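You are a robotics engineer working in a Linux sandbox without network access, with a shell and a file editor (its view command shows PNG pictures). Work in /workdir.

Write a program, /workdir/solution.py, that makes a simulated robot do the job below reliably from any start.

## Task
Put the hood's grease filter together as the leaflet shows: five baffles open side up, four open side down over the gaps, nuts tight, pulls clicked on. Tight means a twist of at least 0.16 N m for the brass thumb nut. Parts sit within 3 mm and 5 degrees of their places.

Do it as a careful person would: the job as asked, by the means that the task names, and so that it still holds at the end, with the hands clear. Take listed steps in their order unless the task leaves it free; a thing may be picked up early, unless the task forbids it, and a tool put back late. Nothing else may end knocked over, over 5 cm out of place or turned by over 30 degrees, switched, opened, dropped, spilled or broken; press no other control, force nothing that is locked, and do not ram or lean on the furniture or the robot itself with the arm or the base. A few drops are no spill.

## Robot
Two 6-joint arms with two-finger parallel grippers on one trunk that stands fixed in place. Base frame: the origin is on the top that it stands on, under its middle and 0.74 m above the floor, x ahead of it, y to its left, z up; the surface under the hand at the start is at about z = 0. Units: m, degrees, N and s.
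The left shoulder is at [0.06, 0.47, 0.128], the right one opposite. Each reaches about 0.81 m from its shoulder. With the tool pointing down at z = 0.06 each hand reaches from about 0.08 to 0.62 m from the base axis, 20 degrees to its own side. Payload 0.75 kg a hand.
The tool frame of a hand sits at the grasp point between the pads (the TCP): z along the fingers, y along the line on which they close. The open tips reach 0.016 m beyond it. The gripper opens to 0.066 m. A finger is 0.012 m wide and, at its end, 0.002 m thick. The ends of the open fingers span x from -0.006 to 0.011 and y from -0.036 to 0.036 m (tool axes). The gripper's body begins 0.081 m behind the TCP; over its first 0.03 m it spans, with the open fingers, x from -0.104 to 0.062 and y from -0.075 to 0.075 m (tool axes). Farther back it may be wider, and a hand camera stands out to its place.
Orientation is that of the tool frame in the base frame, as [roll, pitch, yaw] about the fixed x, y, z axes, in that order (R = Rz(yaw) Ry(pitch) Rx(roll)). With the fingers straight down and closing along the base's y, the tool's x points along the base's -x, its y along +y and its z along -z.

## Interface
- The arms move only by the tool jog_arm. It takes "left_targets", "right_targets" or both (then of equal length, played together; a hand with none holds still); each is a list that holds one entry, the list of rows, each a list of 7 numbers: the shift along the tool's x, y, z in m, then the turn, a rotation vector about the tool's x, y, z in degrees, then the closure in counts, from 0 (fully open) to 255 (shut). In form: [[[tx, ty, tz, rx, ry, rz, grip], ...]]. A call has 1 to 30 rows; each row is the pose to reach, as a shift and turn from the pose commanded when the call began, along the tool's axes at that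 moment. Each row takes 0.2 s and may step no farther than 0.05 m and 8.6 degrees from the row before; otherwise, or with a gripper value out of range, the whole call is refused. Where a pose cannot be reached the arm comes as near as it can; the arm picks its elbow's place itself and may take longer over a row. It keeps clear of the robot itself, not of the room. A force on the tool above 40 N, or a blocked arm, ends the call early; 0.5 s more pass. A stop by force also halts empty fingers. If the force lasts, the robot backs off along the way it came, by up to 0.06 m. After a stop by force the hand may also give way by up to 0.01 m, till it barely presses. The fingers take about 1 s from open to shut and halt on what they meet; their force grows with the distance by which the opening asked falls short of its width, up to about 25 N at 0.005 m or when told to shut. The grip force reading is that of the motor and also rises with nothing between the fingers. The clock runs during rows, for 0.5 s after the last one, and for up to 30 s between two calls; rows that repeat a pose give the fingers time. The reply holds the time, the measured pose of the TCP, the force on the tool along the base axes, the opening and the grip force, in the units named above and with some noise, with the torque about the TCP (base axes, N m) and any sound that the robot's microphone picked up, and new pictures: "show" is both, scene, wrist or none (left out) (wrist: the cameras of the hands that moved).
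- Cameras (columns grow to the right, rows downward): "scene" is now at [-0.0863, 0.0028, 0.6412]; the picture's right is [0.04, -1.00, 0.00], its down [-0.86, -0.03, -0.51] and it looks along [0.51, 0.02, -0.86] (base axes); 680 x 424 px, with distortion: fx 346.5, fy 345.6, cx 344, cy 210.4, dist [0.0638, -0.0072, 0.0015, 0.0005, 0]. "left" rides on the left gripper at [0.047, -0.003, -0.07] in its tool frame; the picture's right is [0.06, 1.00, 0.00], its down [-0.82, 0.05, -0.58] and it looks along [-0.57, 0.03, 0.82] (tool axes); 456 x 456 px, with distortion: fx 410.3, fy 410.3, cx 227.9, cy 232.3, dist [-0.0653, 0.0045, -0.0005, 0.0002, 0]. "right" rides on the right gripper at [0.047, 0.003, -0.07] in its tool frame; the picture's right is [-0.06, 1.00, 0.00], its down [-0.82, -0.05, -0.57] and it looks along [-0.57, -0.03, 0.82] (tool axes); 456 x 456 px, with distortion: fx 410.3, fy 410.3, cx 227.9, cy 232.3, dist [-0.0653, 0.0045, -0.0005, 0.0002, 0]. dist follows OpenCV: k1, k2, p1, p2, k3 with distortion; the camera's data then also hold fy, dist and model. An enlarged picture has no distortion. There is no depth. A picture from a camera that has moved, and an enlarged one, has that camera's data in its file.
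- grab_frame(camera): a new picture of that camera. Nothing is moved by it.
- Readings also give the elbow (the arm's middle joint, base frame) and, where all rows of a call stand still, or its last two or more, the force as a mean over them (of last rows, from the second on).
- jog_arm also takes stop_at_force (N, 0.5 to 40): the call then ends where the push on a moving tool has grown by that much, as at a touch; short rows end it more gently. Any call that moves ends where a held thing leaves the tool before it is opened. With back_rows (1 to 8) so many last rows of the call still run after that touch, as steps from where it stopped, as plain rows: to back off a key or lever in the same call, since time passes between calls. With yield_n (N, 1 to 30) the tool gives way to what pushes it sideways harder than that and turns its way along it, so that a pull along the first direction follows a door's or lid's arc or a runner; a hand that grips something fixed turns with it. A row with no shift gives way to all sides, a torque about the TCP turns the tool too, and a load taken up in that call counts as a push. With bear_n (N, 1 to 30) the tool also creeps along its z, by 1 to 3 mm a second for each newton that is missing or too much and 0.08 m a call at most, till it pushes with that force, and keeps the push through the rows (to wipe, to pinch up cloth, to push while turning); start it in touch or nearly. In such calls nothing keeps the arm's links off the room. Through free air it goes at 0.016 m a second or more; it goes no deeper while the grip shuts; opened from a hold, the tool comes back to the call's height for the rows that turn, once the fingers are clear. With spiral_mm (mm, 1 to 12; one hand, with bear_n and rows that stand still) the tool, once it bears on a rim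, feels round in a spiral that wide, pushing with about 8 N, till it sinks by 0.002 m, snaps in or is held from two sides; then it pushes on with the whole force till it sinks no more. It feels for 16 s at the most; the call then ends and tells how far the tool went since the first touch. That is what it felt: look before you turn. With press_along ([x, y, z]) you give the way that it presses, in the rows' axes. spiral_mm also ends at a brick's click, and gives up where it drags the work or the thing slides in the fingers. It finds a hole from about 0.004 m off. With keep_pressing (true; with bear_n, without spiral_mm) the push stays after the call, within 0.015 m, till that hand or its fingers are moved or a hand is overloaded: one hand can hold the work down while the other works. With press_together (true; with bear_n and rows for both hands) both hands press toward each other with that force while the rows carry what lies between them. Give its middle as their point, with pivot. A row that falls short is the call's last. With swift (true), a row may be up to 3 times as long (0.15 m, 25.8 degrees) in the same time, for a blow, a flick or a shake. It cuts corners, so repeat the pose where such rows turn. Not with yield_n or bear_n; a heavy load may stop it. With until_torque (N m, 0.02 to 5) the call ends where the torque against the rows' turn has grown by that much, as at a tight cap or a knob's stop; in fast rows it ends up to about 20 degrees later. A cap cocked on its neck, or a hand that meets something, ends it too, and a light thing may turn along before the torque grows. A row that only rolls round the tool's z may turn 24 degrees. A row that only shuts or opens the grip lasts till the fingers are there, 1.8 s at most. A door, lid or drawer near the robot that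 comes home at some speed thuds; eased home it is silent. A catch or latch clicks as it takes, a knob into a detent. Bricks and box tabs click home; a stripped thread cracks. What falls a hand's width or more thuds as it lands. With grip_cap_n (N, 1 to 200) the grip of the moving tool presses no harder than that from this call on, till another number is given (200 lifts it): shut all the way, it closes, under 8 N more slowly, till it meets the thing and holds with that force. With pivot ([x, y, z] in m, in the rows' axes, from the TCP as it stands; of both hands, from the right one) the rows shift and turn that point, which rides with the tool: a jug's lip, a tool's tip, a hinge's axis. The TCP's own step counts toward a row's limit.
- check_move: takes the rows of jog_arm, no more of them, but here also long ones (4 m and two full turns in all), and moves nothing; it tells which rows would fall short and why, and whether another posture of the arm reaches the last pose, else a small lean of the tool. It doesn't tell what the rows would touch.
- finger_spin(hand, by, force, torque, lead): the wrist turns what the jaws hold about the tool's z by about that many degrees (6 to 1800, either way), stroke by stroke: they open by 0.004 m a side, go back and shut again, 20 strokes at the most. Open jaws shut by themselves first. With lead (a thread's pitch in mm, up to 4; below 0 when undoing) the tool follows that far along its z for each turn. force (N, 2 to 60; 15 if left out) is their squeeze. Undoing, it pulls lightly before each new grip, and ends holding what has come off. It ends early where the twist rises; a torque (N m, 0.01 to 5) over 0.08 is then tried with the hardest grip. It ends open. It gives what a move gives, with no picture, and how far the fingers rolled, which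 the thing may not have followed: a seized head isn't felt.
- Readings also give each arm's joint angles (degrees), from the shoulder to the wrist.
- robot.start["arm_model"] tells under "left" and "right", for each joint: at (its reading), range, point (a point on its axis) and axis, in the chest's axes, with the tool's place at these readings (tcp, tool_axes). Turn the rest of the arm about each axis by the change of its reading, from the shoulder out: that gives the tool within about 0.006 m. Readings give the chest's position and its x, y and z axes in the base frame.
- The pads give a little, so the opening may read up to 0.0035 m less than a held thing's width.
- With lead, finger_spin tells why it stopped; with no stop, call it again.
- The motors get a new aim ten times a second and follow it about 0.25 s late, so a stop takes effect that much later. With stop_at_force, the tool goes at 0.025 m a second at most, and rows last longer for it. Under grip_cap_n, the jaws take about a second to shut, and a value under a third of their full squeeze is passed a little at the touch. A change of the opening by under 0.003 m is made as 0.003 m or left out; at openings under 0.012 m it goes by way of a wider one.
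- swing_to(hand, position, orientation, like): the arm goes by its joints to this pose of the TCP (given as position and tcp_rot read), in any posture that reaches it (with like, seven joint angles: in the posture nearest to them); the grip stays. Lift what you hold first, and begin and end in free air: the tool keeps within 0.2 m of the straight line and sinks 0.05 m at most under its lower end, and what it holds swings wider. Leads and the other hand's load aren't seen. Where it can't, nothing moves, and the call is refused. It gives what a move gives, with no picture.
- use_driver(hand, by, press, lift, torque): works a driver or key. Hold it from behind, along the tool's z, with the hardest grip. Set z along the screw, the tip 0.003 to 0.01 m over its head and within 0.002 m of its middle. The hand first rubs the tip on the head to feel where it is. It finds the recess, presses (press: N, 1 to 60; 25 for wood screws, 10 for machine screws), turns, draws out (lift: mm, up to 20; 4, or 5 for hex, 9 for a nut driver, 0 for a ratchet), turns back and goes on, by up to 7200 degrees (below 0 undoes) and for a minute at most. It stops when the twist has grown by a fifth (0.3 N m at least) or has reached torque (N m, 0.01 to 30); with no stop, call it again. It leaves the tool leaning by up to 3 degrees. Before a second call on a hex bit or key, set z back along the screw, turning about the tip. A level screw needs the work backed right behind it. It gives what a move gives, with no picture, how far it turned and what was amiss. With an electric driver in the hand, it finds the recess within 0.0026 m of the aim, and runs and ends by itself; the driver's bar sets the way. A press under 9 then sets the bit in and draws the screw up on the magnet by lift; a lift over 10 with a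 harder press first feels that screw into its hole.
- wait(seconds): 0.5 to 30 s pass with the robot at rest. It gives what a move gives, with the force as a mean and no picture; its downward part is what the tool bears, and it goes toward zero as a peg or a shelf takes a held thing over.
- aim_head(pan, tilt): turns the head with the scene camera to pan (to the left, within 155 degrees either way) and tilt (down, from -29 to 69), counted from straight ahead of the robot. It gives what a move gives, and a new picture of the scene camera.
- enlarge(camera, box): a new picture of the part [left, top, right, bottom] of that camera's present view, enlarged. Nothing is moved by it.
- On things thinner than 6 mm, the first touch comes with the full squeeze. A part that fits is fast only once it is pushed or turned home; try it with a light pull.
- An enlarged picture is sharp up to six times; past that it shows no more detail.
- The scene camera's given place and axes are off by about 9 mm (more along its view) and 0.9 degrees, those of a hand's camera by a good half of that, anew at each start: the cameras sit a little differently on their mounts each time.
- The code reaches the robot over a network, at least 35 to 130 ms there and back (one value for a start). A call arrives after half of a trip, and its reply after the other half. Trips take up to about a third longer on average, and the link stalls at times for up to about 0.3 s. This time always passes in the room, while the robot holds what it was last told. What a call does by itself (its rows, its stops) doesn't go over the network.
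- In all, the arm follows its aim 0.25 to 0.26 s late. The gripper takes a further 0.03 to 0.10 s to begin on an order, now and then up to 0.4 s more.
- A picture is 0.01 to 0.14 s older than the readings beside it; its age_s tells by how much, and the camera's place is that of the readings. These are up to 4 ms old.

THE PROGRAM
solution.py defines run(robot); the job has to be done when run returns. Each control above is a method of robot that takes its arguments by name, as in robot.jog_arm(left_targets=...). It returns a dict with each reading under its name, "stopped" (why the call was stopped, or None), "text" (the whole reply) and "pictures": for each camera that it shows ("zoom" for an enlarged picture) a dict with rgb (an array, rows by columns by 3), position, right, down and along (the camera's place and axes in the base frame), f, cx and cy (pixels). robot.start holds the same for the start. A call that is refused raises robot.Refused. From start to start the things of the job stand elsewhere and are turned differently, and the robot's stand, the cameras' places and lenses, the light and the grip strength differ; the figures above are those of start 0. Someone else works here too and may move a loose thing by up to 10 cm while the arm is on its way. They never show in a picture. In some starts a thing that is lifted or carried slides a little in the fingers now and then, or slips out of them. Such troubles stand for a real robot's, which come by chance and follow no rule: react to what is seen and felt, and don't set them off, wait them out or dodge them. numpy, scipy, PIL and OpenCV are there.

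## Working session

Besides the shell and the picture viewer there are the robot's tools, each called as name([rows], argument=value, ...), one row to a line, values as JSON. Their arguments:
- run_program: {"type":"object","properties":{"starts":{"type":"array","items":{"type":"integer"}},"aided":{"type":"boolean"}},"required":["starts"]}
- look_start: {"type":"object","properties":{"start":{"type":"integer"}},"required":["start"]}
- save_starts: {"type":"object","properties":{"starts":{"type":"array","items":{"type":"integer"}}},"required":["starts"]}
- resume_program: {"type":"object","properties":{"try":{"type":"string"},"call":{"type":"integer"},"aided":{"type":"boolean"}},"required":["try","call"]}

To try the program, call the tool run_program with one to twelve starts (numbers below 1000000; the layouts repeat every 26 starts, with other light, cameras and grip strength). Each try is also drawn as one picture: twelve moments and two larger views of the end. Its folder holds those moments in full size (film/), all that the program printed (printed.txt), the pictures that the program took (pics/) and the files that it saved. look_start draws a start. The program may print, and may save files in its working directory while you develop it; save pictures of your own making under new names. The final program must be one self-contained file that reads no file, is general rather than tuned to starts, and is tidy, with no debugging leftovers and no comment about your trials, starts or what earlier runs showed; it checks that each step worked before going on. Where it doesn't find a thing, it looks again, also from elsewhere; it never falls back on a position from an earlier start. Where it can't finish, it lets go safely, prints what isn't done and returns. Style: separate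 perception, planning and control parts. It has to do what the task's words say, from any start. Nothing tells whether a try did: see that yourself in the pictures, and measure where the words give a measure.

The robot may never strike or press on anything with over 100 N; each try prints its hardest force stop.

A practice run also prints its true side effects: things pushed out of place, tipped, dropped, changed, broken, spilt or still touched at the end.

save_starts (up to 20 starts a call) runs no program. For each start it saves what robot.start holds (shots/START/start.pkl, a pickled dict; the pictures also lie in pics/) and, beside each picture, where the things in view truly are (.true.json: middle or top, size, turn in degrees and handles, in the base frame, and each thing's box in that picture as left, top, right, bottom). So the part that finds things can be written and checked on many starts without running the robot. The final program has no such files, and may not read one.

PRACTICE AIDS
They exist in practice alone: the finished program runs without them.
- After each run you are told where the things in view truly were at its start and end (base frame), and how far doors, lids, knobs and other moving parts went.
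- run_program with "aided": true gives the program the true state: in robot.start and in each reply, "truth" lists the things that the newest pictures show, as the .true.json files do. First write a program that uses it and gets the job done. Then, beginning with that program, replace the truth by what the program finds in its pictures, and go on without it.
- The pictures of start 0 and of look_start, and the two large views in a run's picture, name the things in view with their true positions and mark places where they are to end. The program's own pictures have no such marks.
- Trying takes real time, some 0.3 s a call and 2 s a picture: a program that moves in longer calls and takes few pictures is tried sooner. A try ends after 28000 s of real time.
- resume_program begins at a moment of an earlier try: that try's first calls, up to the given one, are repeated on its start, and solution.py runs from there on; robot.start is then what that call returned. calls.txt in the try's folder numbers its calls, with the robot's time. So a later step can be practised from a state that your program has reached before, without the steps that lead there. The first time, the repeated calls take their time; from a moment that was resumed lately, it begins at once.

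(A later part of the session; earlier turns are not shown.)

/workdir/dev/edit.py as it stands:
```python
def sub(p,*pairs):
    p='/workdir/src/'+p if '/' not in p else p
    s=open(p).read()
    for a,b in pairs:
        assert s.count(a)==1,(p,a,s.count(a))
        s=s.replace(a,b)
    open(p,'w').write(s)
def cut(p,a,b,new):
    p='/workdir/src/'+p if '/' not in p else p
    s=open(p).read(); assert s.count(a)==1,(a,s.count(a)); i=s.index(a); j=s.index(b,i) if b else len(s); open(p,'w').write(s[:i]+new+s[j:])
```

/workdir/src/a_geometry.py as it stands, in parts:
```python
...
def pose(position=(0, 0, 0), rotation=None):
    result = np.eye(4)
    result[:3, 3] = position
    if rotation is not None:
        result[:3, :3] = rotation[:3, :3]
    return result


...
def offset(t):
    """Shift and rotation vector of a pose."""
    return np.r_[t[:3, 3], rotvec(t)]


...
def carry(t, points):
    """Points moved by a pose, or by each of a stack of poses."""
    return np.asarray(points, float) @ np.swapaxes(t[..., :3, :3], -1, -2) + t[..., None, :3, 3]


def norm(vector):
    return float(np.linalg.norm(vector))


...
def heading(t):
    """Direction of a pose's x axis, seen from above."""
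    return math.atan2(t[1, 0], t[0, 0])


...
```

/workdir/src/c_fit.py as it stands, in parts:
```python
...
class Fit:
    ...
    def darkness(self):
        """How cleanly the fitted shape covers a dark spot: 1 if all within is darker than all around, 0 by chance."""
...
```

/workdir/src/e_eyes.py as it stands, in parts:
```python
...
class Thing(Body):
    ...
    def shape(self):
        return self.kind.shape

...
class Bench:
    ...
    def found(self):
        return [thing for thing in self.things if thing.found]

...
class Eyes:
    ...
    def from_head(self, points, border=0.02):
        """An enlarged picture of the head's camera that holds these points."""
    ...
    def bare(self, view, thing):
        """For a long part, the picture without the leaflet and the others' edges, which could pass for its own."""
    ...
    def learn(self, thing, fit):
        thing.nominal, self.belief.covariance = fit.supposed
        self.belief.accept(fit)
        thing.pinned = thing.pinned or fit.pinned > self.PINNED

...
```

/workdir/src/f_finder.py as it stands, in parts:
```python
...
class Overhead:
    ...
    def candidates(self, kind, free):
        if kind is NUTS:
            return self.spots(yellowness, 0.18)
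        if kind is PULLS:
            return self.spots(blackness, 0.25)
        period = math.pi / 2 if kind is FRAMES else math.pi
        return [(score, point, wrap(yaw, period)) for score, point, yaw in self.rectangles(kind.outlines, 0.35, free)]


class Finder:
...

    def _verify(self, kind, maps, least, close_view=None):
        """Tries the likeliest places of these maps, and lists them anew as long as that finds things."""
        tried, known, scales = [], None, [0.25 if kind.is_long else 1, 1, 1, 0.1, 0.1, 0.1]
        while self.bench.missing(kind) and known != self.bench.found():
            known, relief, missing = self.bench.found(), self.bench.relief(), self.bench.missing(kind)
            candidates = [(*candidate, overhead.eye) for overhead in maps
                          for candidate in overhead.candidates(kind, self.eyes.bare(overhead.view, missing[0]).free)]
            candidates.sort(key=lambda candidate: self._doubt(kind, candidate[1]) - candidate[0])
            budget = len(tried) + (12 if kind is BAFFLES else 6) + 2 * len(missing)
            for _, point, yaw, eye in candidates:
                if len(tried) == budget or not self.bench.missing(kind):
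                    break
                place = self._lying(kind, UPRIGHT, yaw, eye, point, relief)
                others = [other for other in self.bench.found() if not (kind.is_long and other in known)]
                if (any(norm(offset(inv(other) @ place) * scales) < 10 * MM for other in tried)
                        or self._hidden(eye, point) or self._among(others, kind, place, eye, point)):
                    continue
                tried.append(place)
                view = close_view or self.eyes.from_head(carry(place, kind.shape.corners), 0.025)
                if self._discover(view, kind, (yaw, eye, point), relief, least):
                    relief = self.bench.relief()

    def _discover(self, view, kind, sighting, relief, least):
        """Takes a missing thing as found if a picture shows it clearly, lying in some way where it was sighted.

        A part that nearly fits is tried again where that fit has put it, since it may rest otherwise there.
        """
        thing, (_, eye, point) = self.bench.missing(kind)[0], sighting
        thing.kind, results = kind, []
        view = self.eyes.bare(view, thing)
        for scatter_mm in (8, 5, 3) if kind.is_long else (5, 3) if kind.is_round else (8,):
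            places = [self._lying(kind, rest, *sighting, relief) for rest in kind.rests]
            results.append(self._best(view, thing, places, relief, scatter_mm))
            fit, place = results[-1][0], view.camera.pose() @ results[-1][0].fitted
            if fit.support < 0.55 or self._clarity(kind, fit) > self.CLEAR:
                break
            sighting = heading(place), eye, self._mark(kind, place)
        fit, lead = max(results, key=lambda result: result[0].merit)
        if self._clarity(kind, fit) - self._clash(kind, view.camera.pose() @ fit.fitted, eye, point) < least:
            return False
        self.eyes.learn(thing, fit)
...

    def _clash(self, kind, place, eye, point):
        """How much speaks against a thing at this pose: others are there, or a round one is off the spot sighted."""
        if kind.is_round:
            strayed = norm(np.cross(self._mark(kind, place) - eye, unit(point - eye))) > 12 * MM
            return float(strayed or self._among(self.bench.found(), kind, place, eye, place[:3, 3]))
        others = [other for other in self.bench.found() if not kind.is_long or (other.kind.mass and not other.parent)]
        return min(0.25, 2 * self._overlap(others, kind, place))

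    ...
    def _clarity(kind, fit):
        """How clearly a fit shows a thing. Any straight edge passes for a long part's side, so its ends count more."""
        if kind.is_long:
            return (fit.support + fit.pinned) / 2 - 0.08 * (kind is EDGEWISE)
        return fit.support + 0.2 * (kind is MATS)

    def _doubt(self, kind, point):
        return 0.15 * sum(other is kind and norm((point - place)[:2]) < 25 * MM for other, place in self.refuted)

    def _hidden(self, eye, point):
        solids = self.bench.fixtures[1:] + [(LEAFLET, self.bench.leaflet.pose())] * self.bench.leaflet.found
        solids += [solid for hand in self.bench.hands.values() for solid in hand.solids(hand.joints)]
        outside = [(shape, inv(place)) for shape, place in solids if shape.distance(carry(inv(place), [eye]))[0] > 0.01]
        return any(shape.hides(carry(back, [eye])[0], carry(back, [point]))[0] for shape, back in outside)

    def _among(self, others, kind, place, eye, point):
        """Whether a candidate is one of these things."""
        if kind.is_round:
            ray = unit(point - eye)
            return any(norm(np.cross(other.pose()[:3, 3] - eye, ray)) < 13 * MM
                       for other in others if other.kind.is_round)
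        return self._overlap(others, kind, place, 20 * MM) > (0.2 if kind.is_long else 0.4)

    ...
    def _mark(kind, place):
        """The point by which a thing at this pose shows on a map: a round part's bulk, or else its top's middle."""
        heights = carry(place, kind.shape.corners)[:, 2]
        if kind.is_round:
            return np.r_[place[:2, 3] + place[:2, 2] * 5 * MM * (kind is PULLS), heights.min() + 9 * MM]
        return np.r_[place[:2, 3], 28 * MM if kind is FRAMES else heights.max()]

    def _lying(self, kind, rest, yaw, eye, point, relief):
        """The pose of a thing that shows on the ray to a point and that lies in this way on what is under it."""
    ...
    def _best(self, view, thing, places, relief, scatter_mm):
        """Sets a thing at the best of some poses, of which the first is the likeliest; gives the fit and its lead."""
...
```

```bash
cd /workdir; cat src/c_fit.py src/j_job.py
```

```text
# ======================================================================================
# Perception: fitting shapes to pictures
# ======================================================================================

def edge_field(log_picture):
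    """Edge strength between 0 and 1 at each pixel, as a vector at twice the angle of the edge's normal."""
    smooth = cv2.GaussianBlur(log_picture, (0, 0), 0.9)
    gx, gy = (cv2.Sobel(smooth, cv2.CV_32F, dx, 1 - dx, scale=0.125) for dx in (1, 0))
    xx, yy, xy = (cv2.GaussianBlur((a * b).mean(axis=2), (0, 0), 0.9) for a, b in ((gx, gx), (gy, gy), (gx, gy)))
    floor = 4 * float(np.median(xx + yy)) + 0.012 ** 2
    return np.dstack([xx - yy, 2 * xy]) / (xx + yy + floor)[..., None]


def yellowness(log_picture):
    return log_picture[..., 1] - log_picture[..., 2]


def blackness(log_picture):
    return -log_picture.max(axis=2)


class View:
    """One picture with its lens and the camera pose that the robot reports for it.

    Edges count only where its mask `free` is set.
    """

    def __init__(self, picture):
        self.rgb = np.ascontiguousarray(picture["rgb"])
        self.size = np.array(self.rgb.shape[1::-1])
        self.focal = np.array([picture["f"], picture.get("fy", picture["f"])], float)
        self.centre = np.array([picture["cx"], picture["cy"]], float) - 0.5
        self.lens = np.array(picture.get("dist", np.zeros(5)), float)
        axes = np.c_[picture["right"], picture["down"], picture["along"]]
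        self.reported = pose(picture["position"], Rotation.from_matrix(axes).as_matrix())
        self.log = np.log(self.rgb.astype(np.float32) + 20.0)
        self.free, self._maps = np.ones(self.rgb.shape[:2], np.uint8), {}

    def masked(self, free):
        view = copy.copy(self)
        view.free, view._maps = free, {0: self.edge_map(0) * free[..., None]}
        return view

    def project(self, points):
        """Pixels of points given in the camera's axes."""
        xy = points[:, :2] / np.maximum(points[:, 2:], 1e-3)
        if self.lens.any():
            k1, k2, p1, p2, _ = self.lens
            x, y = np.clip(xy, -2.0, 2.0).T
            r2 = x * x + y * y
            radial = 1 + k1 * r2 + k2 * r2 * r2
            xy = np.c_[x * radial + 2 * p1 * x * y + p2 * (r2 + 2 * x * x),
                       y * radial + 2 * p2 * x * y + p1 * (r2 + 2 * y * y)]
        return xy * self.focal + self.centre

    def contains(self, pixels, border=3):
        return ((pixels >= border) & (pixels <= self.size - 1 - border)).all(axis=1)

    def is_free(self, pixels):
        cells = pixels.round().clip(0, self.size - 1).astype(int)
        return self.free[cells[..., 1], cells[..., 0]] > 0

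    def edge_map(self, blur):
        if 0 not in self._maps:
            self._maps[0] = edge_field(self.log)
        if blur not in self._maps:
            self._maps[blur] = cv2.GaussianBlur(self._maps[0], (0, 0), blur)
        return self._maps[blur]

    def edge_profiles(self, pixels, normals, reach):
        """Strength of steps and thin lines across each pixel, at half-pixel offsets along its normal."""
        across = np.arange(-reach - 3, reach + 3.1, 0.5)
        along = np.array([-2.0, -1.0, 0.0, 1.0, 2.0])
        grid = (pixels[:, None, None] + across[None, None, :, None] * normals[:, None, None]
                + along[None, :, None, None] * (normals[:, ::-1] * [-1, 1])[:, None, None])
        grid = grid.reshape(len(pixels), -1, 2).astype(np.float32)
        values = cv2.remap(self.log, grid, None, cv2.INTER_LINEAR, borderMode=cv2.BORDER_REPLICATE)
        values = values.reshape(len(pixels), len(along), -1, 3).mean(axis=1)
        s = np.arange(-3, 3.1, 0.5) / 0.9
        odd, even = s * np.exp(-s * s / 2), (1 - s * s) * np.exp(-s * s / 2)
        even -= even.mean()
        windows = np.lib.stride_tricks.sliding_window_view(values, len(s), axis=1)
        energy = (windows @ odd) ** 2 + 0.8 * (windows @ even) ** 2
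        return across[6:-6], np.sqrt(energy.mean(axis=2)) / odd.clip(0).sum()


class Fit:
    """Lays the edges of a shape on a picture.

    `place` gives the shape's pose in the camera's axes from six unknowns of zero mean and unit deviation, and
    `blockers` gives from them the (shape, pose, margin) of whatever may hide it. `support` is the share of the
    edges that were found, `extent` tells how much of the shape was in sight, and `merit` weighs both for
    comparing fits. `pinned` is the support of the edges that run across the shape's length, if enough of them show.
    Given a pose to `start` from, it only refines that; given unknowns to search `around`, it stays near those.
    """

    MOST_POINTS, BY_CHANCE, CELL = 500, 0.38, 24

    def __init__(self, view, shape, place, blockers, start=None, around=None):
        self.view, self.shape, self.place, self.blockers = view, shape, place, blockers
        self.unknowns, self.information = np.zeros(6) if around is None else around, np.zeros((6, 6))
        self.support = self.extent = self.pinned = 0.0
        if start is not None:
            back = inv(place(self.unknowns))
            slopes = np.array([offset(back @ place(step)) for step in np.eye(6)])
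            self.unknowns = np.linalg.lstsq(slopes.T, offset(back @ start), rcond=None)[0]
        elif self._choose():
            self._search(np.inf if around is None else self.CELL / 2)
        if self._choose():
            for reach in (5, 4, 3, 2, 2, 2):
                self._refine(reach)
            masked = ~view.is_free(self.pixels(self.unknowns))
            self.found[masked], self.weight[masked] = self.BY_CHANCE, 0.2 * self.weight[masked]
            self.extent = float(self.weight.sum())
            self.support = float(self.found @ self.weight / self.extent)
            across = self.weight * (np.abs(shape.tangents[self.chosen, 0]) < 0.7)
            self.pinned = self.found @ across / across.sum() if across.sum() > 5 else 0.0
        self.merit = (self.support - self.BY_CHANCE) * self.extent - 0.7 * float(self.unknowns @ self.unknowns)
        self.fitted = place(self.unknowns)

    def _in_picture(self, in_camera):
        """The edge points that face the camera and lie in its picture, their pixels and their directions there."""
        shape, view = self.shape, self.view
        index = shape.facing(inv(in_camera)[:3, 3])
        points = carry(in_camera, shape.points[index])
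        pixels = view.project(points)
        ahead = view.project(points + MM * shape.tangents[index] @ in_camera[:3, :3].T) - pixels
        good = view.contains(pixels) & (points[:, 2] > 0.02)
        good &= np.linalg.norm(ahead, axis=1) > 0.3 * MM * view.focal[0] / np.maximum(points[:, 2], 0.02)
        return index[good], pixels[good], np.arctan2(ahead[good, 1], ahead[good, 0])

    def _unhidden(self, in_camera, index):
        """Which of these edge points are hidden neither by the shape itself nor by anything else."""
        points = self.shape.points[index]
        shown = ~self.shape.hides(inv(in_camera)[:3, 3], points)
        for other, placed, margin in self.in_the_way:
            to_other = inv(placed)
            shown[shown] = ~other.hides(to_other[:3, 3], carry(to_other @ in_camera, points[shown]), margin)
        return shown

    def _choose(self):
        """Picks the edge points that should be visible, and tells whether there are enough."""
        in_camera, self.in_the_way = self.place(self.unknowns), self.blockers(self.unknowns)
        index, pixels, angles = self._in_picture(in_camera)
        cells = np.c_[pixels // 5, angles % math.pi // 0.8, self.shape.edge[index]]
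        index = index[np.unique(cells, axis=0, return_index=True)[1]]
        index = np.random.default_rng(0).permutation(index)[:3 * self.MOST_POINTS]
        self.chosen = index[self._unhidden(in_camera, index)][:self.MOST_POINTS]
        edges = self.shape.edge[self.chosen]
        self.weight = np.bincount(edges, minlength=1)[edges] ** -0.4
        self.extent = float(self.weight.sum())
        return len(self.chosen) >= 6

    def best_slide(self):
        """The fitted pose, slid along the shape's length to where it matches the picture best."""
        weights, scores = np.bincount(self.shape.edge)[self.shape.edge] ** -0.4, []
        for coarse in np.arange(-64, 65, 8) * MM:
            in_camera = self.fitted @ shift(coarse)
            index, _, angles = self._in_picture(in_camera)
            shown = self._unhidden(in_camera, index)
            index, angles = index[shown], angles[shown]
            for fine in np.arange(-4, 4, 0.5) * MM if len(index) else ():
                pixels = self.view.project(carry(in_camera @ shift(fine), self.shape.points[index]))
                field = cv2.remap(self.view.edge_map(1.0), pixels[None].astype(np.float32), None, cv2.INTER_LINEAR)[0]
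                strength = -field[:, 0] * np.cos(2 * angles) - field[:, 1] * np.sin(2 * angles)
                score = weights[index] @ ((strength - 0.3) * self.view.contains(pixels) * self.view.is_free(pixels))
                scores.append((score - abs(coarse + fine) / (30 * MM), coarse + fine))
        return self.fitted @ shift(max(scores, default=(0, 0))[1])

    def blank(self, mask):
        """Clears a mask along all the edges of the fitted shape that show."""
        index, _, _ = self._in_picture(self.fitted)
        index = index[self._unhidden(self.fitted, index)]
        if len(index):
            points, half = self.shape.points[index], self.shape.tangents[index] * self.shape.step / 2
            lines = np.stack([self.view.project(carry(self.fitted, points + s * half)) for s in (1, -1)], axis=1)
            width = 2 + 1.5 * MM * self.view.focal[0] / np.median(carry(self.fitted, points)[:, 2])
            cv2.polylines(mask, (16 * lines).astype(np.int32), False, 0, round(width), shift=4)

    def darkness(self):
        """How cleanly the fitted shape covers a dark spot: 1 if all within is darker than all around, 0 by chance."""
        outside, values = np.ones_like(self.view.free), blackness(self.view.log)
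        for _, corners in self.shape.solids:
            pixels = self.view.project(carry(self.fitted, corners)).round().astype(np.int32)
            cv2.fillConvexPoly(outside, cv2.convexHull(pixels), 0)
        distance = cv2.distanceTransform(outside, cv2.DIST_L2, 3) * self.fitted[2, 3] / self.view.focal[0]
        within, around = values[outside == 0], values[(distance > 0.7 * MM) & (distance < 3 * MM)]
        if not len(within) or not len(around):
            return 0.0
        level = (np.median(within) + np.median(around)) / 2
        return (within > level).mean() + (around < level).mean() - 1

    def widen(self):
        """Searches anew, cell by cell of the picture as far as the doubt reaches, and keeps the best result."""
        if len(self.chosen) >= 6:
            gains, modes = self._gains(self._linearise()[2])
            cells = [step * np.arange(-(3 // step), 3 // step + 1) for step in self.CELL / gains[-2:]]
            others = [Fit(self.view, self.shape, self.place, self.blockers, around=modes[:, -2:] @ cell)
                      for cell in itertools.product(*cells) if norm(cell) < 3]
            vars(self).update(vars(max([self, *others], key=lambda fit: fit.merit)))

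    def pixels(self, unknowns, ahead=0.0):
        points = self.shape.points[self.chosen] + ahead * self.shape.tangents[self.chosen]
        return self.view.project(carry(self.place(unknowns), points))

    def _linearise(self):
        """Pixels of the chosen points, their edge normals, and how the pixels move with the unknowns."""
        pixels = self.pixels(self.unknowns)
        along = self.pixels(self.unknowns, 0.1 * MM) - pixels
        normals = along[:, ::-1] * [-1, 1] / (np.linalg.norm(along, axis=1, keepdims=True) + 1e-12)
        slopes = np.stack([self.pixels(self.unknowns + step) - pixels for step in np.eye(6) * 0.01], axis=2) / 0.01
        return pixels, normals, slopes

    @staticmethod
    def _gains(slopes):
        """By how many pixels the shape moves with each independent change of the unknowns, and those changes."""
        slopes = slopes.reshape(-1, 6)
        gains, modes = np.linalg.eigh(2 * slopes.T @ slopes / len(slopes))
        return np.sqrt(gains.clip(1e-9)), modes

    def _search(self, reach, tries=1200):
        """Coarse to fine random search for the place where most edge points meet edges of their direction."""
        random = np.random.default_rng(1)
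        pixels, normals, slopes = self._linearise()
        nx, ny = normals.T
        direction = (np.c_[nx * nx - ny * ny, 2 * nx * ny] * self.weight[:, None] / self.extent).astype(np.float32)
        gains, modes = self._gains(slopes)
        slopes = slopes.reshape(-1, 6)

        def scores(steps, blur):
            grid = (pixels.ravel() + (steps - self.unknowns) @ slopes.T).astype(np.float32).reshape(len(steps), -1, 2)
            found = cv2.remap(self.view.edge_map(blur), grid, None, cv2.INTER_LINEAR).reshape(len(steps), -1)
            return found @ direction.ravel() * max(1.0, blur / 2) - 0.004 * (steps ** 2).sum(axis=1)

        steps = np.vstack([np.zeros(6), random.normal(size=(2 * tries, 6))]) * np.minimum(1, reach / gains)
        steps = self.unknowns + steps @ modes.T
        for blur in [b for b in (14, 9, 6, 4, 4, 2.5, 2.5) if b < 0.45 * min(gains.max(), reach)] + [1.5, 1.5, 1.0]:
            best = steps[np.argsort(-scores(steps, blur))[:tries // 20]]
            parents = best[(len(best) * random.random(tries) ** 2).astype(int)]
            scale = np.minimum(0.6, blur / gains) * random.uniform(0.2, 1.1, (tries, 1))
            steps = np.vstack([best, parents + (random.normal(size=parents.shape) * scale) @ modes.T])
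        self.unknowns = steps[np.argmax(scores(steps, 1.0))]

    def _refine(self, reach):
        """One robust least-squares step towards the nearest strong edges."""
        pixels, normals, slopes = self._linearise()
        offsets, strength = self.view.edge_profiles(pixels, normals, reach + 1)
        middle = strength[:, 1:-1]
        peak = (middle >= strength[:, :-2]) & (middle > strength[:, 2:])
        peak &= self.view.is_free(pixels[:, None] + offsets[1:-1, None] * normals[:, None])
        merit = peak * middle / (middle + 0.08) * np.exp(-0.5 * (offsets[1:-1] / (0.7 * reach)) ** 2)
        row, best = np.arange(len(pixels)), merit.argmax(axis=1)
        before, at, after = (strength[row, best + k] for k in range(3))
        misses = offsets[best + 1] + 0.25 * ((before - after) / (before - 2 * at + after - 1e-9)).clip(-1, 1)
        weights = self.weight * peak[row, best] * at ** 2 / (at ** 2 + 0.045 ** 2) * self.view.contains(pixels, 1)
        self.found = weights * (np.abs(misses) < 1.6) / self.weight
        rows, step = np.einsum("ni,nik->nk", normals, slopes), np.zeros(6)
        for _ in range(4):
            robust = weights / (1 + ((misses - rows @ step) / (0.45 * reach)) ** 2) / 1.3 ** 2
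            self.information = rows.T @ (rows * robust[:, None])
            step = np.linalg.solve(self.information + np.eye(6), rows.T @ (robust * misses) - self.unknowns)
        self.unknowns = self.unknowns + step
# ======================================================================================
# The job
# ======================================================================================

class Job:
    """Works through the leaflet's steps, one move at a time, and plans anew after each."""

    MOST_SETBACKS, MOST_MOVES = 10, 24
    PARTS = (BARS, MATS, BAFFLES, EDGEWISE, NUTS, PULLS)
    # The opening at which the fingers are looked at too (mm), the point of the frame, the distance, yaw and lean.
    CALIBRATION_VIEWS = ((66, (0, 0.05), 0.34, 0, 10), (50, (0.02, 0.02), 0.26, -40, 5),
                         (None, (0.06, 0.08), 0.22, 35, -5), (None, (-0.06, 0.06), 0.22, -80, 15),
                         (None, (0.03, 0.1), 0.2, 0, -10))

    def __init__(self, robot):
        self.bench = Bench(robot.start)
        link = Link(robot, self.bench.hands)
        self.eyes = Eyes(link, self.bench)
        self.finder, self.planner = Finder(self.eyes), Planner(self.bench)
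        self.skills = Skills(link, self.bench, self.eyes, self.finder, self.planner)
        self.fastening = Fastening(self.skills)
        self.steps = leaflet_steps()
        self.prepared, self.drawn = 0, False
        self.thing = self.seat = self.troubled = None
        self.searched_for, self.setbacks_in_hand = set(), 0

    def open_seats(self):
        """The seats that are not done, step by step."""
        steps = [[seat for seat in step if not seat.done] for step in self.steps]
        return [step for step in steps if step]

    def work(self):
        """Goes on until all is done, or until one seat has taken too many tries."""
        preparations = [self.find_frame, *(functools.partial(self.calibrate, side) for side in SIDES), self.survey,
                        self.draw_frame]
        setbacks = moves = 0
        while self.open_seats() and setbacks <= self.MOST_SETBACKS and moves <= self.MOST_MOVES:
            left = sum(map(len, self.open_seats())) - self.prepared
            try:
                if self.prepared < len(preparations):
                    preparations[self.prepared]()
                    self.prepared += 1
                else:
                    self.advance()
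            except Setback as setback:
                print(f"Trying again: {setback}.")
                setbacks += 1
                self.recover()
            moves += 1
            if sum(map(len, self.open_seats())) - self.prepared < left:
                setbacks = moves = 0

    def finish(self):
        """Puts down what is still held, takes the hands away and tells what isn't done."""
        for side in SIDES:
            for _ in range(3):
                try:
                    if thing := self.bench.held(side):
                        self.skills.set_down(side, thing, self.planner.spot(side, thing))
                    self.skills.park(side)
                    break
                except Setback:
                    self.recover()
        undone = [seat.name for step in self.open_seats() for seat in step]
        print("Not done: " + ", ".join(undone) + "." if undone else "The grease filter is put together.")

    # --- getting ready

    def find_frame(self):
        self.skills.park(*SIDES)
        middle = [box((0.15, 0.55), (-0.33, 0.33), (0,))]
        for areas, least in (middle, 0.75), (Finder.TILES, 0.7), (middle, 0.62):
            self.finder.search([FRAMES], areas, least)
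        if not self.bench.frame.found:
            raise Setback("the frame doesn't show")
        if not self.bench.leaflet.found:
            self.finder.find_leaflet()

    def calibrate(self, side):
        """Looks at the frame from several postures, which shows how the arm and its camera truly stand."""
        arm = self.skills.arms[side]
        outward, seen = arm.hand.linkage.outward, 0
        for opening, (x, y), distance, yaw, lean in self.CALIBRATION_VIEWS:
            point = carry(self.bench.frame.pose(), [(x, y * outward, 0.02)])[0]
            arm.ask_opening(opening * MM if opening else FULL_OPENING)
            self.skills.go_to(side, self.planner.viewpoint(side, point, distance, [yaw * outward * DEG], lean * DEG))
            view = self.eyes.from_hand(side)
            if opening:
                self.eyes.see_fingers(view, side)
            seen += self.eyes.see_from_afar(view, self.bench.frame, 0.63)
        if seen < 4:
            arm.hand.forget()
            raise Setback(f"the {side} hand's camera doesn't show the frame")

    def survey(self):
        self.skills.park(*SIDES)
        self.finder.search(self.PARTS, Finder.TILES, 0.7)
        self.bench.fixtures += [(BAR_RESTS, bar.pose()) for bar in self.bench.loose(BARS)]

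    def draw_frame(self):
        plan = self.planner.frame_pull()
        if plan and not self.drawn:
            self.drawn = True
            self.skills.draw_frame(*plan)

    # --- the work

    def advance(self):
        """Makes the next move: fastens a part that lies on its seat, goes on with a held one, or picks one up."""
        seats, *later = self.open_seats()
        laid = next((seat for seat in seats if seat.thing), None)
        side = next((side for side in SIDES if self.bench.held(side)), None)
        if not self.bench.frame.found:
            self.find_frame()
        elif laid:
            self.thing = laid.thing
            (self.fastening.screw if laid.kind is NUTS else self.fastening.press)(laid)
        elif side:
            self.carry_on(side, self.bench.held(side), self.seat)
        elif self.troubled or self.finder.lost:
            self.take_stock(seats)
        else:
            self.fetch(seats, sum(later, []))

    def fetch(self, seats, later_seats):
        kind = seats[0].kind
        self.look_for(kind)
        pick = self.planner.next_pick(EDGEWISE, seats, []) or self.planner.next_pick(kind, seats, later_seats)
        if not pick:
            for thing in self.bench.loose(kind) + self.bench.loose(EDGEWISE):
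                self.finder.refute(thing)
            raise Setback(f"no {kind.name} is to be seen that can be taken and brought to its seat")
        self.seat, self.thing, self.setbacks_in_hand = pick.seat, pick.thing, 0
        self.skills.pick(pick.side, pick.thing, pick.tool, pick.place, pick.play)

    def carry_on(self, side, thing, seat):
        """Takes a held part one move nearer to its seat.

        One that keeps giving trouble, or that lay on its side, is laid down and found anew.
        """
        if self.setbacks_in_hand >= 2 or thing.kind is EDGEWISE:
            self.setbacks_in_hand = 0
            self.skills.set_down(side, thing, self.planner.spot(side, thing))
            self.finder.lose(thing)
            return
        move, plan = self.planner.next_move(side, thing, seat)
        if move == "pass":
            self.skills.pass_on(side, thing, *plan)
        elif move == "set down":
            self.skills.set_down(side, thing, plan)
        else:
            self.skills.lay_in(side, thing, seat, plan)

    def take_stock(self, seats):
        """After a setback, checks the parts near it and searches for those that have gone from their places."""
        self.skills.park(*SIDES)
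        self.skills.check_frame()
        troubled, self.troubled = self.troubled, None
        if troubled and not troubled.parent:
            if self.seat in seats and self.finder.in_seat(troubled, self.seat):
                self.seat.take(troubled)
            for thing in self.finder.around(troubled, 0.11):
                self.finder.still_there(self.skills.overview(thing), thing)
        lost, self.finder.lost = [thing for thing in self.finder.lost if not thing.found], []
        kinds = self.alike(*(thing.kind for thing in lost))
        areas = [thing.pose()[:3, 3] * [1, 1, 0] + box((-0.22, 0.22), (-0.24, 0.24), (0,)) for thing in lost]
        self.finder.search(kinds, areas, 0.68)

    def alike(self, *kinds):
        """The kinds as which parts of these kinds may be found."""
        return [other for other in self.PARTS if any(other.name == kind.name for kind in kinds)]

    def look_for(self, kind):
        """Searches for the missing parts of a kind: all over with the head's camera, then with the hands' cameras."""
        missing = self.bench.missing(kind)
        if not missing or (self.bench.loose(kind) and self.searched_for.issuperset(missing)):
            return
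        self.skills.park(*SIDES)
        self.finder.search(self.alike(kind), Finder.TILES, 0.68)
        for x, y in ((0.13, 0.63), (0.4, 0.6), (0.6, 0.35), (0.35, 0.33), (0.1, 0.2), (0.32, 0.05)):
            for side in SIDES[::-1]:
                if self.bench.missing(kind):
                    point = np.array([x, y * self.bench.hands[side].linkage.outward, 0])
                    yaws = np.arange(8) * 45 * DEG
                    self.skills.go_to(side, self.planner.viewpoint(side, point, 0.34, yaws, 15 * DEG))
                    self.finder.search_view(self.alike(kind), self.eyes.from_hand(side), 0.62)
        if self.bench.missing(kind):
            self.skills.park(*SIDES)
            self.finder.search(self.alike(kind), Finder.TILES, 0.55)
        self.searched_for = set(self.bench.missing(kind))

    def recover(self):
        """Brings both hands into free air after a setback, and notes a part that has left the fingers."""
        if self.thing:
            self.thing.setbacks += 1
            self.troubled = self.thing
            self.setbacks_in_hand += 1
        for side in sorted(SIDES, key=lambda side: self.bench.held(side) is not None):
            try:
                self.skills.get_clear(side)
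            except Setback as setback:
                print(f"While getting clear, {setback}.")


def run(robot):
    job = Job(robot)
    job.work()
    job.finish()
```

```bash
cd /workdir; cat src/e_eyes.py; cat dev/bench.py
```

```text
# ======================================================================================
# Perception: the bench and the things on it
# ======================================================================================

class Thing(Body):
    """The frame, a part, a mat or the leaflet. Its parent is the hand that holds it or the frame that it sits in.

    It is `pinned` once its ends have been seen. `sureness` is the merit by which its way up beat the other one.
    """

    def __init__(self, belief, kind):
        super().__init__(belief, None, np.eye(4), spread(0, 0))
        self.kind, self.found, self.pinned, self.sureness, self.setbacks = kind, False, False, 0.0, 0

    @property
    def shape(self):
        return self.kind.shape

    def set_loose(self, place, deviations):
        """Starts afresh from a pose in the room; the doubt is along its heading, across it and upward."""
        self.put(None, place, spread(0, 0))
        self.belief.loosen(self.block, deviations, place[:3, :3].T @ rot(Z * heading(place)))

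    def misfit(self, target):
        """How far its ends are from those at a target pose: the most sideways, and the highest."""
        misses = carry(self.pose(), self.kind.ends) - carry(target, self.kind.ends)
        return float(np.hypot(misses[:, 0], misses[:, 1]).max()), float(misses[:, 2].max())


class Relief:
    """The height of whatever stands on the table, as a grid."""

    CELL = 1.5 * MM
    CORNER, SIZE = np.array([-0.24, -0.9]), np.array([760, 1200])

    def __init__(self, solids):
        self.tight = np.zeros(self.SIZE, np.float32)
        for shape, place in solids:
            for planes, corners in shape.solids:
                normals = planes[:, :3] @ place[:3, :3].T
                self._add(normals, planes[:, 3] - normals @ place[:3, 3], carry(place, corners))
        self.roomy = cv2.dilate(self.tight, np.ones((5, 5)))

    def _cells(self, points):
        return ((points[..., :2] - self.CORNER) / self.CELL + 0.5).astype(int).clip(0, self.SIZE - 1)

    def _add(self, normals, offsets, corners):
        low, high = self._cells(corners.min(axis=0) - self.CELL), self._cells(corners.max(axis=0) + self.CELL) + 1
        xs, ys = (self.CORNER[k] + self.CELL * np.arange(low[k], high[k]) for k in (0, 1))
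        offsets = offsets - 0.6 * self.CELL * np.hypot(normals[:, 0], normals[:, 1])
        room = -(xs[:, None, None] * normals[:, 0] + ys[:, None] * normals[:, 1] + offsets)
        up = normals[:, 2] > 1e-4
        top = (room[..., up] / normals[up, 2]).min(axis=2)
        inside = (room[..., ~up] >= top[..., None] * normals[~up, 2]).all(axis=2)
        window = self.tight[low[0]:high[0], low[1]:high[1]]
        np.maximum(window, np.where(inside, np.minimum(top, corners[:, 2].max()), 0), out=window)

    def under(self, points, roomy=False):
        """The heights at these points; `roomy` counts in what stands a few millimetres beside them."""
        cells = self._cells(points)
        return (self.roomy if roomy else self.tight)[cells[..., 0], cells[..., 1]]

    def headroom(self, points, roomy=False):
        """How far the lowest of each set of points stays above it."""
        return (points[..., 2] - self.under(points, roomy)).min(axis=-1)


class Bench:
    """Everything that is known about the robot's arms and what stands around them."""

    def __init__(self, start):
        self.belief = Belief()
        self.hands = {side: Hand(self.belief, side, start) for side in SIDES}
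        self.things = [Thing(self.belief, kind) for kind in KINDS for _ in range(kind.count)]
        self.frame, self.leaflet = self.things[:2]
        self.fixtures = [(HEAD_POLE, np.eye(4))]
        self.fixtures += [(ARM_BASE, shift(*hand.linkage.shoulder[:2])) for hand in self.hands.values()]

    def found(self):
        return [thing for thing in self.things if thing.found]

    def missing(self, kind):
        """The things not found that may turn out to be of this kind."""
        return [thing for thing in self.things if thing.kind.name == kind.name and not thing.found]

    def loose(self, kind):
        return [thing for thing in self.found() if thing.kind is kind and thing.parent is None]

    def held(self, side):
        return next((thing for thing in self.found() if thing.parent is self.hands[side]), None)

    def relief(self, without=()):
        """The relief of all that is not held. The leaflet counts with a margin and with the wall behind it."""
        standing = [thing for thing in self.found() if thing not in without and not isinstance(thing.parent, Hand)]
        return Relief(self.fixtures + [(BACKDROP if thing is self.leaflet else thing.shape, thing.pose())
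                                       for thing in standing])


class Eyes:
    """Takes pictures and corrects the belief by them."""

    PINNED = 0.7

    def __init__(self, link, bench):
        self.link, self.bench, self.belief, self.hands = link, bench, bench.belief, bench.hands
        self.wide = View(link.reply["pictures"]["scene"])
        self.head = Body(self.belief, None, self.wide.reported, spread((4.5, 4.5, 8), 0.6))
        for side, hand in self.hands.items():
            hand.read_view(View(link.reply["pictures"][side]))

    def from_hand(self, side):
        hand = self.hands[side]
        view = View(self.link.call("grab_frame", camera=side)["pictures"][side])
        hand.read_view(view)
        view.camera = hand.camera
        return view

    def aim_head(self, point):
        x, y, z = point - self.head.pose()[:3, 3]
        pan, tilt = math.atan2(point[1], point[0] + 0.12) / DEG, math.atan2(-z, math.hypot(x, y)) / DEG
        self.wide = View(self.link.call("aim_head", pan=pan, tilt=min(tilt, 68.0))["pictures"]["scene"])
        self.head.nominal = self.wide.reported

    def from_head(self, points, border=0.02):
        """An enlarged picture of the head's camera that holds these points."""
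        if not self.wide.contains(self.wide.project(carry(inv(self.head.pose()), points)), 15).all():
            self.aim_head(points.mean(axis=0))
        local = carry(inv(self.head.pose()), points)
        pixels = self.wide.project(local)
        half = np.ptp(pixels, axis=0) / 2 + border * self.wide.focal / local[:, 2].mean()
        half = np.clip((half / self.wide.size).max(), 1 / 12, 0.45) * self.wide.size
        middle = np.clip((pixels.min(axis=0) + pixels.max(axis=0)) / 2, half, self.wide.size - half)
        corners = np.r_[middle - half, middle + half].round().astype(int).tolist()
        view = View(self.link.call("enlarge", camera="scene", box=corners)["pictures"]["zoom"])
        self.head.nominal, view.camera = view.reported, self.head
        return view

    def blockers(self, view, thing, state=None):
        """The (shape, pose, margin) of whatever may hide a thing in a picture."""
        found = [(other.shape, other.pose(state), -0.12 * MM) for other in self.bench.found()
                 if thing not in (other, other.parent) and other.kind is not MATS]
        for hand in self.hands.values():
            solids = hand.solids(hand.joints, state)
            found.append((*solids[0], 1.5 * MM))
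            if view.camera is not hand.camera:
                found += [(*solid, 5 * MM) for solid in solids[1:]]
        return found

    def fit(self, view, thing, doubt=np.zeros(6), start=None):
        """Fits a thing to a picture, together with the parts that sit in it.

        For this fit alone, the thing is supposed to be in more doubt, and to have slipped along its length as far
        as a `start` pose in the camera's axes.
        """
        before = thing.nominal, self.belief.covariance.copy()
        if start is not None:
            thing.slip((inv(thing.pose()) @ view.camera.pose() @ start)[0, 3])
        thing.loosen(doubt)
        shape = thing.shape.joined([(part.shape, part.local()) for part in self.bench.found() if part.parent is thing])
        fit = self.belief.fit(view, view.camera, thing, shape, functools.partial(self.blockers, view, thing), start)
        fit.supposed, fit.doubt = (thing.nominal, self.belief.covariance), doubt
        thing.nominal, self.belief.covariance = before
        return fit

    def bare(self, view, thing):
        """For a long part, the picture without the leaflet and the others' edges, which could pass for its own."""
        if not thing.kind.is_long:
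            return view
        free, found, thing.found = view.free.copy(), thing.found, False
        for other in self.bench.found():
            if other.kind is LEAFLETS:
                points = carry(inv(view.camera.pose()) @ other.pose(), LEAFLET.skin(0.02) * 1.04 - 0.012 * X)
                if (ahead := points[:, 2] > 0.02).any():
                    cv2.fillConvexPoly(free, cv2.convexHull(view.project(points[ahead]).astype(np.int32)), 0)
            elif not other.parent:
                self.fit(view, other).blank(free)
        thing.found = found
        return view.masked(free)

    def pin(self, view, thing, fit):
        """The fit of a long part whose ends don't show where they should, made anew wherever along it they do."""
        if not thing.kind.is_long or thing.parent is self.bench.frame or fit.pinned > 0.8 or fit.support < 0.35:
            return fit
        other = self.fit(view, thing, fit.doubt + spread((1.5, 0, 0), 0), fit.best_slide())
        other.merit -= 5 * thing.pinned
        return other if other.pinned > self.PINNED and other.merit > fit.merit else fit

    def learn(self, thing, fit):
        thing.nominal, self.belief.covariance = fit.supposed
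        self.belief.accept(fit)
        thing.pinned = thing.pinned or fit.pinned > self.PINNED

    def see(self, view, thing, least, *jumps):
        """Whether the picture shows the thing about where it is believed to be; if so, the belief learns from it.

        With `jumps`, the thing may also have moved by about one of them since it was last seen, and a long part
        any way along its length.
        """
        fit = self.fit(view, thing)
        if jumps:
            fit = self.pin(view, thing, fit)
            if fit.support < 0.85 and fit.extent > (45 if thing.kind is FRAMES else 0):
                others = [self.fit(view, thing, jump * [not thing.kind.is_long, 1, 1, 1, 1, 1]) for jump in jumps]
                other = max(others, key=lambda fit: fit.merit)
                if other.merit > fit.merit + 0.8 * math.sqrt(other.extent):
                    fit = self.pin(view, thing, other)
        if fit.support >= least:
            self.learn(thing, fit)
        return fit.support >= least

    def tell_way_up(self, view, thing):
        """Turns a baffle that has just been gripped over in the belief, if the hand's camera shows it so."""
        held, fits = thing.nominal, []
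        for way in (INVERTED, UPRIGHT):
            thing.nominal = held @ way
            fits.append(self.pin(view, thing, self.fit(view, thing, spread((3, 0.3, 6), (0.5, 5, 0.5)))))
        if fits[0].merit > fits[1].merit + 6:
            self.learn(thing, fits[0])

    def see_from_afar(self, view, thing, least):
        """Like `see` for a camera whose own place may still be far from known."""
        fit = self.fit(view, thing)
        if fit.support < 0.78:
            fit.widen()
        if fit.support >= least:
            self.learn(thing, fit)
        return fit.support >= least

    def see_in_all(self, views, thing, least, jump):
        """Like `see` with several pictures, which have to show together that the thing has moved."""
        start, accounts = (self.belief.mean, self.belief.covariance), []
        for doubt, order in ((0 * jump, views), (jump, views), (jump, views[::-1])):
            self.belief.mean, self.belief.covariance = (array.copy() for array in start)
            thing.loosen(doubt)
            fits = []
            for view in order:
                fits.append(self.fit(view, thing))
                if fits[-1].support >= least:
                    self.learn(thing, fits[-1])
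            merit = sum(fit.merit for fit in fits) - 0.8 * doubt.any() * math.sqrt(sum(fit.extent for fit in fits))
            accounts.append((merit, max(fit.support for fit in fits), self.belief.mean, self.belief.covariance))
        _, support, self.belief.mean, self.belief.covariance = max(accounts, key=lambda account: account[0])
        return support >= least

    def see_fingers(self, view, side):
        """Finds where the hand's camera sits by the outline of the empty fingers."""
        hand = self.hands[side]
        fit = self.belief.fit(view, hand.camera, hand, finger_faces(round(hand.opening / MM)), lambda state: [])
        if fit.support >= 0.7:
            self.belief.accept(fit)
        return fit.support >= 0.7
"""offline benchmark of the search: bench.py [case indices]"""
exec(open('/workdir/dev/load.py').read()); exec(open('/workdir/dev/replay.py').read())
import sys,time,json
class Stock:
    """stands in for the head: crops the sharpest recorded picture that holds the points"""
    def __init__(s,job,run,calls):
        s.job=job; s.pics=[]
        m=_pics(run)
        for c in calls:
            if c in m and 'zoom' in m[c]: s.pics.append((c,picture(run,c)))
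        s.views=[View(d) for _,d in s.pics]; s.n=0
    def __call__(s,points,border=0.02):
        eyes=s.job.eyes; best=None; s.n+=1
        for (c,d),v in zip(s.pics,s.views):
            eyes.head.nominal=v.reported; local=carry(inv(eyes.head.pose()),points); px=v.project(local)
            lo,hi=px.min(0),px.max(0); inside=np.prod((np.minimum(hi,v.size)-np.maximum(lo,0)).clip(0))/np.prod(hi-lo)
            half=np.ptp(px,axis=0)/2+border*v.focal/local[:,2].mean(); k=(half/v.size).max()*2
            key=min(inside,0.995)*10-abs(math.log(k))*(1 if k<1 else 0.5)
            if best is None or key>best[0]: best=(key,c,d,v,px,k)
        _,c,d,v,px,k=best; d=dict(d)
        if k<0.9:
            k=max(k,v.focal[0]/346/6); half=k*v.size/2; mid=np.clip((px.min(0)+px.max(0))/2,half,v.size-half); o=mid-half
            d['rgb']=cv2.warpAffine(np.ascontiguousarray(d['rgb']),np.array([[k,0,o[0]+0.5*k-0.5],[0,k,o[1]+0.5*k-0.5]]),tuple(map(int,v.size)),flags=cv2.INTER_CUBIC|cv2.WARP_INVERSE_MAP,borderMode=cv2.BORDER_REPLICATE)
            d['f']=d['f']/k; d.pop('fy',None); d['cx']=(d['cx']-o[0])/k; d['cy']=(d['cy']-o[1])/k
        v=View(d); eyes.head.nominal=v.reported; v.camera=eyes.head; v.call=c; return v
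def cases():
    out=[]
    for d in sorted(glob.glob('/workdir/runs/03[57]_*'))+sorted(glob.glob('/workdir/runs/03[89]_*'))+sorted(glob.glob('/workdir/runs/04*')):
        run=d.split('/')[-1]
        if not os.path.exists(d+'/log.txt'): continue
        L=loglines(run); K=cks(run)
        for i,(c,l) in enumerate(L):
            if 'SETBACK' in l and 'held thing left' in l:
                ck=min(k for k in K if k>=c); nxt=next((cc for cc,x in L[i:] if x.startswith('PICK')),None)
                pick=[x for _,x in L[:i] if x.startswith('PICK')][-1]; key=re.search(r'(baffle|bar|nut|pull)',pick).group(1)
                if nxt: out.append((run,ck,nxt,key))
    for d in sorted(glob.glob('/workdir/runs/03[5789]_*'))+sorted(glob.glob('/workdir/runs/04*')):
        run=d.split('/')[-1]
        if os.path.exists(d+'/log.txt') and len(K:=cks(run))>1: out.append((run,K[0],K[1],'survey'))
    return out
def truths(run,a,b,key):
    f='/workdir/runs/%s/truth.jsonl'%run
    if not os.path.exists(f): return []
    return list({tuple(np.round(np.array(t[1])/5)):t for c,ts in map(json.loads,open(f)) if a<c<=b for t in ts if key in t[0]}.values())
def setup(run,ck,nxt):
    job=restore(run,ck); Dbg.robot=None
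    job.finder.refuted=[]; job.finder.orderly=False
    for s in SIDES: job.bench.hands[s].joints=job.skills._parking(s)
    job.eyes.from_head=Stock(job,run,range(ck,nxt+1)); job.skills.park=lambda *a:None
    return job
def report(job,things,T):
    out=[]
    for t in things:
        if not t.found: out.append('MISSING'); continue
        p=t.pose()[:3,3]*1000; near=min(T,key=lambda x:norm(p-x[1]),default=None)
        tilt=math.acos(np.clip((t.pose()@(turn(X,math.pi/2) if t.kind is EDGEWISE else np.eye(4)))[2,2],-1,1))/DEG
        out.append('%s%s%s'%('E'*(t.kind is EDGEWISE),P(t.pose()),'' if near is None else ' err %s tilt %.0f/%.0f %s'%((p-near[1]).round(),tilt,near[3],'ok' if norm(p-near[1])<12 and abs(tilt-near[3])<15 else 'WRONG')))
    return out
if __name__=='__main__':
    C=cases(); sel=[int(a) for a in sys.argv[1:] if a.isdigit()]; keys=[a for a in sys.argv[1:] if a.isalpha()]
    if '-v' in sys.argv:
        os.makedirs('/tmp/b',exist_ok=True); os.chdir('/tmp/b'); os.system('rm -rf fits log.txt'); instrument(None); Dbg.file=sys.stdout
    if '-s' in sys.argv:
        S=[]; wrap_method(Finder,'_best',after=lambda self,r,dt,v,t,*a:S.append((r[0].merit,'%s%s %.2f/%.2f e%.0f m%.0f l%.0f %s'%('E'*(t.kind is EDGEWISE),t.kind.name[-6:],r[0].support,r[0].pinned,r[0].extent,r[0].merit,r[1],P(v.camera.pose()@r[0].fitted)),self._clarity(t.kind,r[0]),t.kind)))
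        def done(self,r,dt,*a):
            _,txt,c,k=max(S,key=lambda s:s[0]); S.clear()
            if (c>0.5 and not r) or (r and c<(0.8 if k.mass else 0.95)): print('    ','ok' if r else 'NO','%.2f'%c,txt)
        wrap_method(Finder,'_discover',before=lambda *a:S.clear(),after=done)
    for n,(run,ck,nxt,key) in enumerate(C):
        if (sel and n not in sel) or (keys and key not in keys): continue
        job=setup(run,ck,nxt); lost=list(job.finder.lost); t0=time.time(); stock=job.eyes.from_head
        if '-v' in sys.argv:
            def fh(*a,**k): Dbg.calls+=1; return stock(*a,**k)
            job.eyes.from_head=fh; Dbg.calls=0
        try:
            if key=='survey':
                job.finder.orderly=True; job.survey(); T=[t for t in truths(run,ck,nxt,'baffle')]
                r=[x for x in report(job,[t for t in job.bench.things if t.kind.name=='baffle'],T) if 'WRONG' in x or 'MISS' in x or not re.search(r'yaw -?(0|180|179)\.\d tilt (0|180).0',x)]
                print(n,run,'survey views',stock.n,'%.0fs'%(time.time()-t0),r,[t.kind.name for t in job.bench.things if not t.found],[t.kind.name[-4:]+P(t.pose()) for t in job.bench.things if t.found and t.kind.is_round and t.pose()[2,2]<0.99],flush=True); continue
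            job.take_stock(job.open_seats()[0])
        except Setback as e: print(n,run,e); continue
        print(n,run,ck,key,'views',stock.n,'%.0fs'%(time.time()-t0),*report(job,lost,truths(run,ck,nxt,key)),flush=True)
```

```bash
cd /workdir/dev; cat > /tmp/x.py <<'EOF'
from edit import *
F='/workdir/src/f_finder.py'
cut(F,'    def _verify(self, kind, maps, least, close_view=None):','    def _clash(self, kind, place, eye, point):','''    def _verify(self, kind, maps, least, close_view=None):
        """Tries the likeliest places of these maps, and lists them anew as long as that finds things.

        A long part that doesn't show quite clearly is taken as found only if nothing better turns up.
        """
        tried, unclear, known, scales = [], [], None, [0.25 if kind.is_long else 1, 1, 1, 0.1, 0.1, 0.1]
        at_once = self.CLEAR + 0.02 if kind.is_long else least
        while self.bench.missing(kind) and known != self.bench.found():
            known, relief, missing = self.bench.found(), self.bench.relief(), self.bench.missing(kind)
            candidates = [(*candidate, overhead.eye) for overhead in maps
                          for candidate in overhead.candidates(kind, self.eyes.bare(overhead.view, missing[0]).free)]
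            candidates.sort(key=lambda candidate: 2 * self._doubt(kind, candidate[1]) - candidate[0])
            budget = len(tried) + (12 if kind is BAFFLES else 6) + 2 * len(missing)
            for _, point, yaw, eye in candidates:
                if len(tried) == budget or not self.bench.missing(kind):
                    break
                place = self._lying(kind, UPRIGHT, yaw, eye, point, relief)
                others = [other for other in self.bench.found() if not (kind.is_long and other in known)]
                if (any(norm(offset(inv(other) @ place) * scales) < 10 * MM for other in tried)
                        or self._hidden(eye, point) or self._among(others, kind, place, eye, point)):
                    continue
                tried.append(place)
                clarity = self._discover(close_view, kind, (yaw, eye, point), relief, at_once)
                if clarity >= at_once:
                    relief = self.bench.relief()
                elif clarity >= least:
                    unclear.append((clarity, (yaw, eye, point)))
        for _, sighting in sorted(unclear, key=lambda entry: -entry[0]):
            if self.bench.missing(kind):
                self._discover(close_view, kind, sighting, self.bench.relief(), least)

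    def _discover(self, close_view, kind, sighting, relief, least):
        """How clearly a picture shows a missing thing where it was sighted. If clearly enough, it is taken as found.

        A part that nearly fits is tried again where that fit has put it, since it may rest otherwise there.
        """
        thing, (_, eye, point) = self.bench.missing(kind)[0], sighting
        thing.kind, results = kind, []
        corners = carry(self._lying(kind, UPRIGHT, *sighting, relief), kind.shape.corners)
        view = self.eyes.bare(close_view or self.eyes.from_head(corners, 0.025), thing)
        for scatter_mm in (8, 5, 3) if kind.is_long else (5, 3) if kind.is_round else (8,):
            places = [self._lying(kind, rest, *sighting, relief) for rest in kind.rests]
            results.append(self._best(view, thing, places, relief, scatter_mm))
            fit, place = results[-1][0], view.camera.pose() @ results[-1][0].fitted
            if fit.support < 0.55 or self._clarity(kind, fit) > self.CLEAR:
                break
            sighting = heading(place), eye, self._mark(kind, place)
        fit, lead = max(results, key=lambda result: result[0].merit)
        place = view.camera.pose() @ fit.fitted
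        clarity = self._clarity(kind, fit) - self._clash(kind, place, eye, point) - self._doubt(kind, place[:3, 3])
        if clarity >= least:
            self.eyes.learn(thing, fit)
            thing.found, thing.sureness = True, lead * (kind is BAFFLES)
        return clarity

''')
sub(F,('''        return fit.support + 0.2 * (kind is MATS)
''','''        if kind is PULLS:
            return fit.support + 0.5 * (fit.darkness() - 0.45)
        return fit.support + 0.2 * (kind is MATS)
'''),('''        return 0.15 * sum(other is kind and norm((point - place)[:2]) < 25 * MM for other, place in self.refuted)''',
'''        """What speaks against a place at which such a thing was believed to lie before, and didn't."""
        return 0.07 * sum(other is kind and norm((point - place)[:2]) < 25 * MM for other, place in self.refuted)'''))
EOF
cat edit.py; PYTHONPATH=. python3 /tmp/x.py; grep -n "_discover\|_verify\|_best" helpers.py bench.py bround.py; sed -n '/def _clash/,/def _hidden/p' ../src/f_finder.py
```

```text
def sub(p,*pairs):
    p='/workdir/src/'+p if '/' not in p else p
    s=open(p).read()
    for a,b in pairs:
        assert s.count(a)==1,(p,a,s.count(a))
        s=s.replace(a,b)
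    open(p,'w').write(s)
def cut(p,a,b,new):
    p='/workdir/src/'+p if '/' not in p else p
    s=open(p).read(); assert s.count(a)==1,(a,s.count(a)); i=s.index(a); j=s.index(b,i) if b else len(s); open(p,'w').write(s[:i]+new+s[j:])
helpers.py:74:    for c,n in ((Eyes,'see'),(Eyes,'see_in_all'),(Eyes,'see_from_afar'),(Eyes,'see_fingers'),(Finder,'confirm'),(Finder,'_verify'),(Finder,'in_seat')): wrap_method(c,n,after=flush)
helpers.py:76:    wrap_method(Finder,'_best',before=lambda self,v,t,places,*a:(flush(),log('  try',t.kind.name,P(places[0]))))
bench.py:64:        S=[]; wrap_method(Finder,'_best',after=lambda self,r,dt,v,t,*a:S.append((r[0].merit,'%s%s %.2f/%.2f e%.0f m%.0f l%.0f %s'%('E'*(t.kind is EDGEWISE),t.kind.name[-6:],r[0].support,r[0].pinned,r[0].extent,r[0].merit,r[1],P(v.camera.pose()@r[0].fitted)),self._clarity(t.kind,r[0]),t.kind)))
bench.py:68:        wrap_method(Finder,'_discover',before=lambda *a:S.clear(),after=done)
bround.py:10:Finder._clash=clash; S=[]; wrap_method(Finder,'_best',after=lambda self,r,*a:S.append(r[0]))
    def _clash(self, kind, place, eye, point):
        """How much speaks against a thing at this pose: others are there, or a round one is off the spot sighted."""
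        if kind.is_round:
            strayed = norm(np.cross(self._mark(kind, place) - eye, unit(point - eye))) > 12 * MM
            return float(strayed or self._among(self.bench.found(), kind, place, eye, place[:3, 3]))
        others = [other for other in self.bench.found() if not kind.is_long or (other.kind.mass and not other.parent)]
        return min(0.25, 2 * self._overlap(others, kind, place))

    @staticmethod
    def _clarity(kind, fit):
        """How clearly a fit shows a thing. Any straight edge passes for a long part's side, so its ends count more."""
        if kind.is_long:
            return (fit.support + fit.pinned) / 2 - 0.08 * (kind is EDGEWISE)
        if kind is PULLS:
            return fit.support + 0.5 * (fit.darkness() - 0.45)
        return fit.support + 0.2 * (kind is MATS)

    def _doubt(self, kind, point):
        """What speaks against a place at which such a thing was believed to lie before, and didn't."""
        return 0.07 * sum(other is kind and norm((point - place)[:2]) < 25 * MM for other, place in self.refuted)

    def _hidden(self, eye, point):
```

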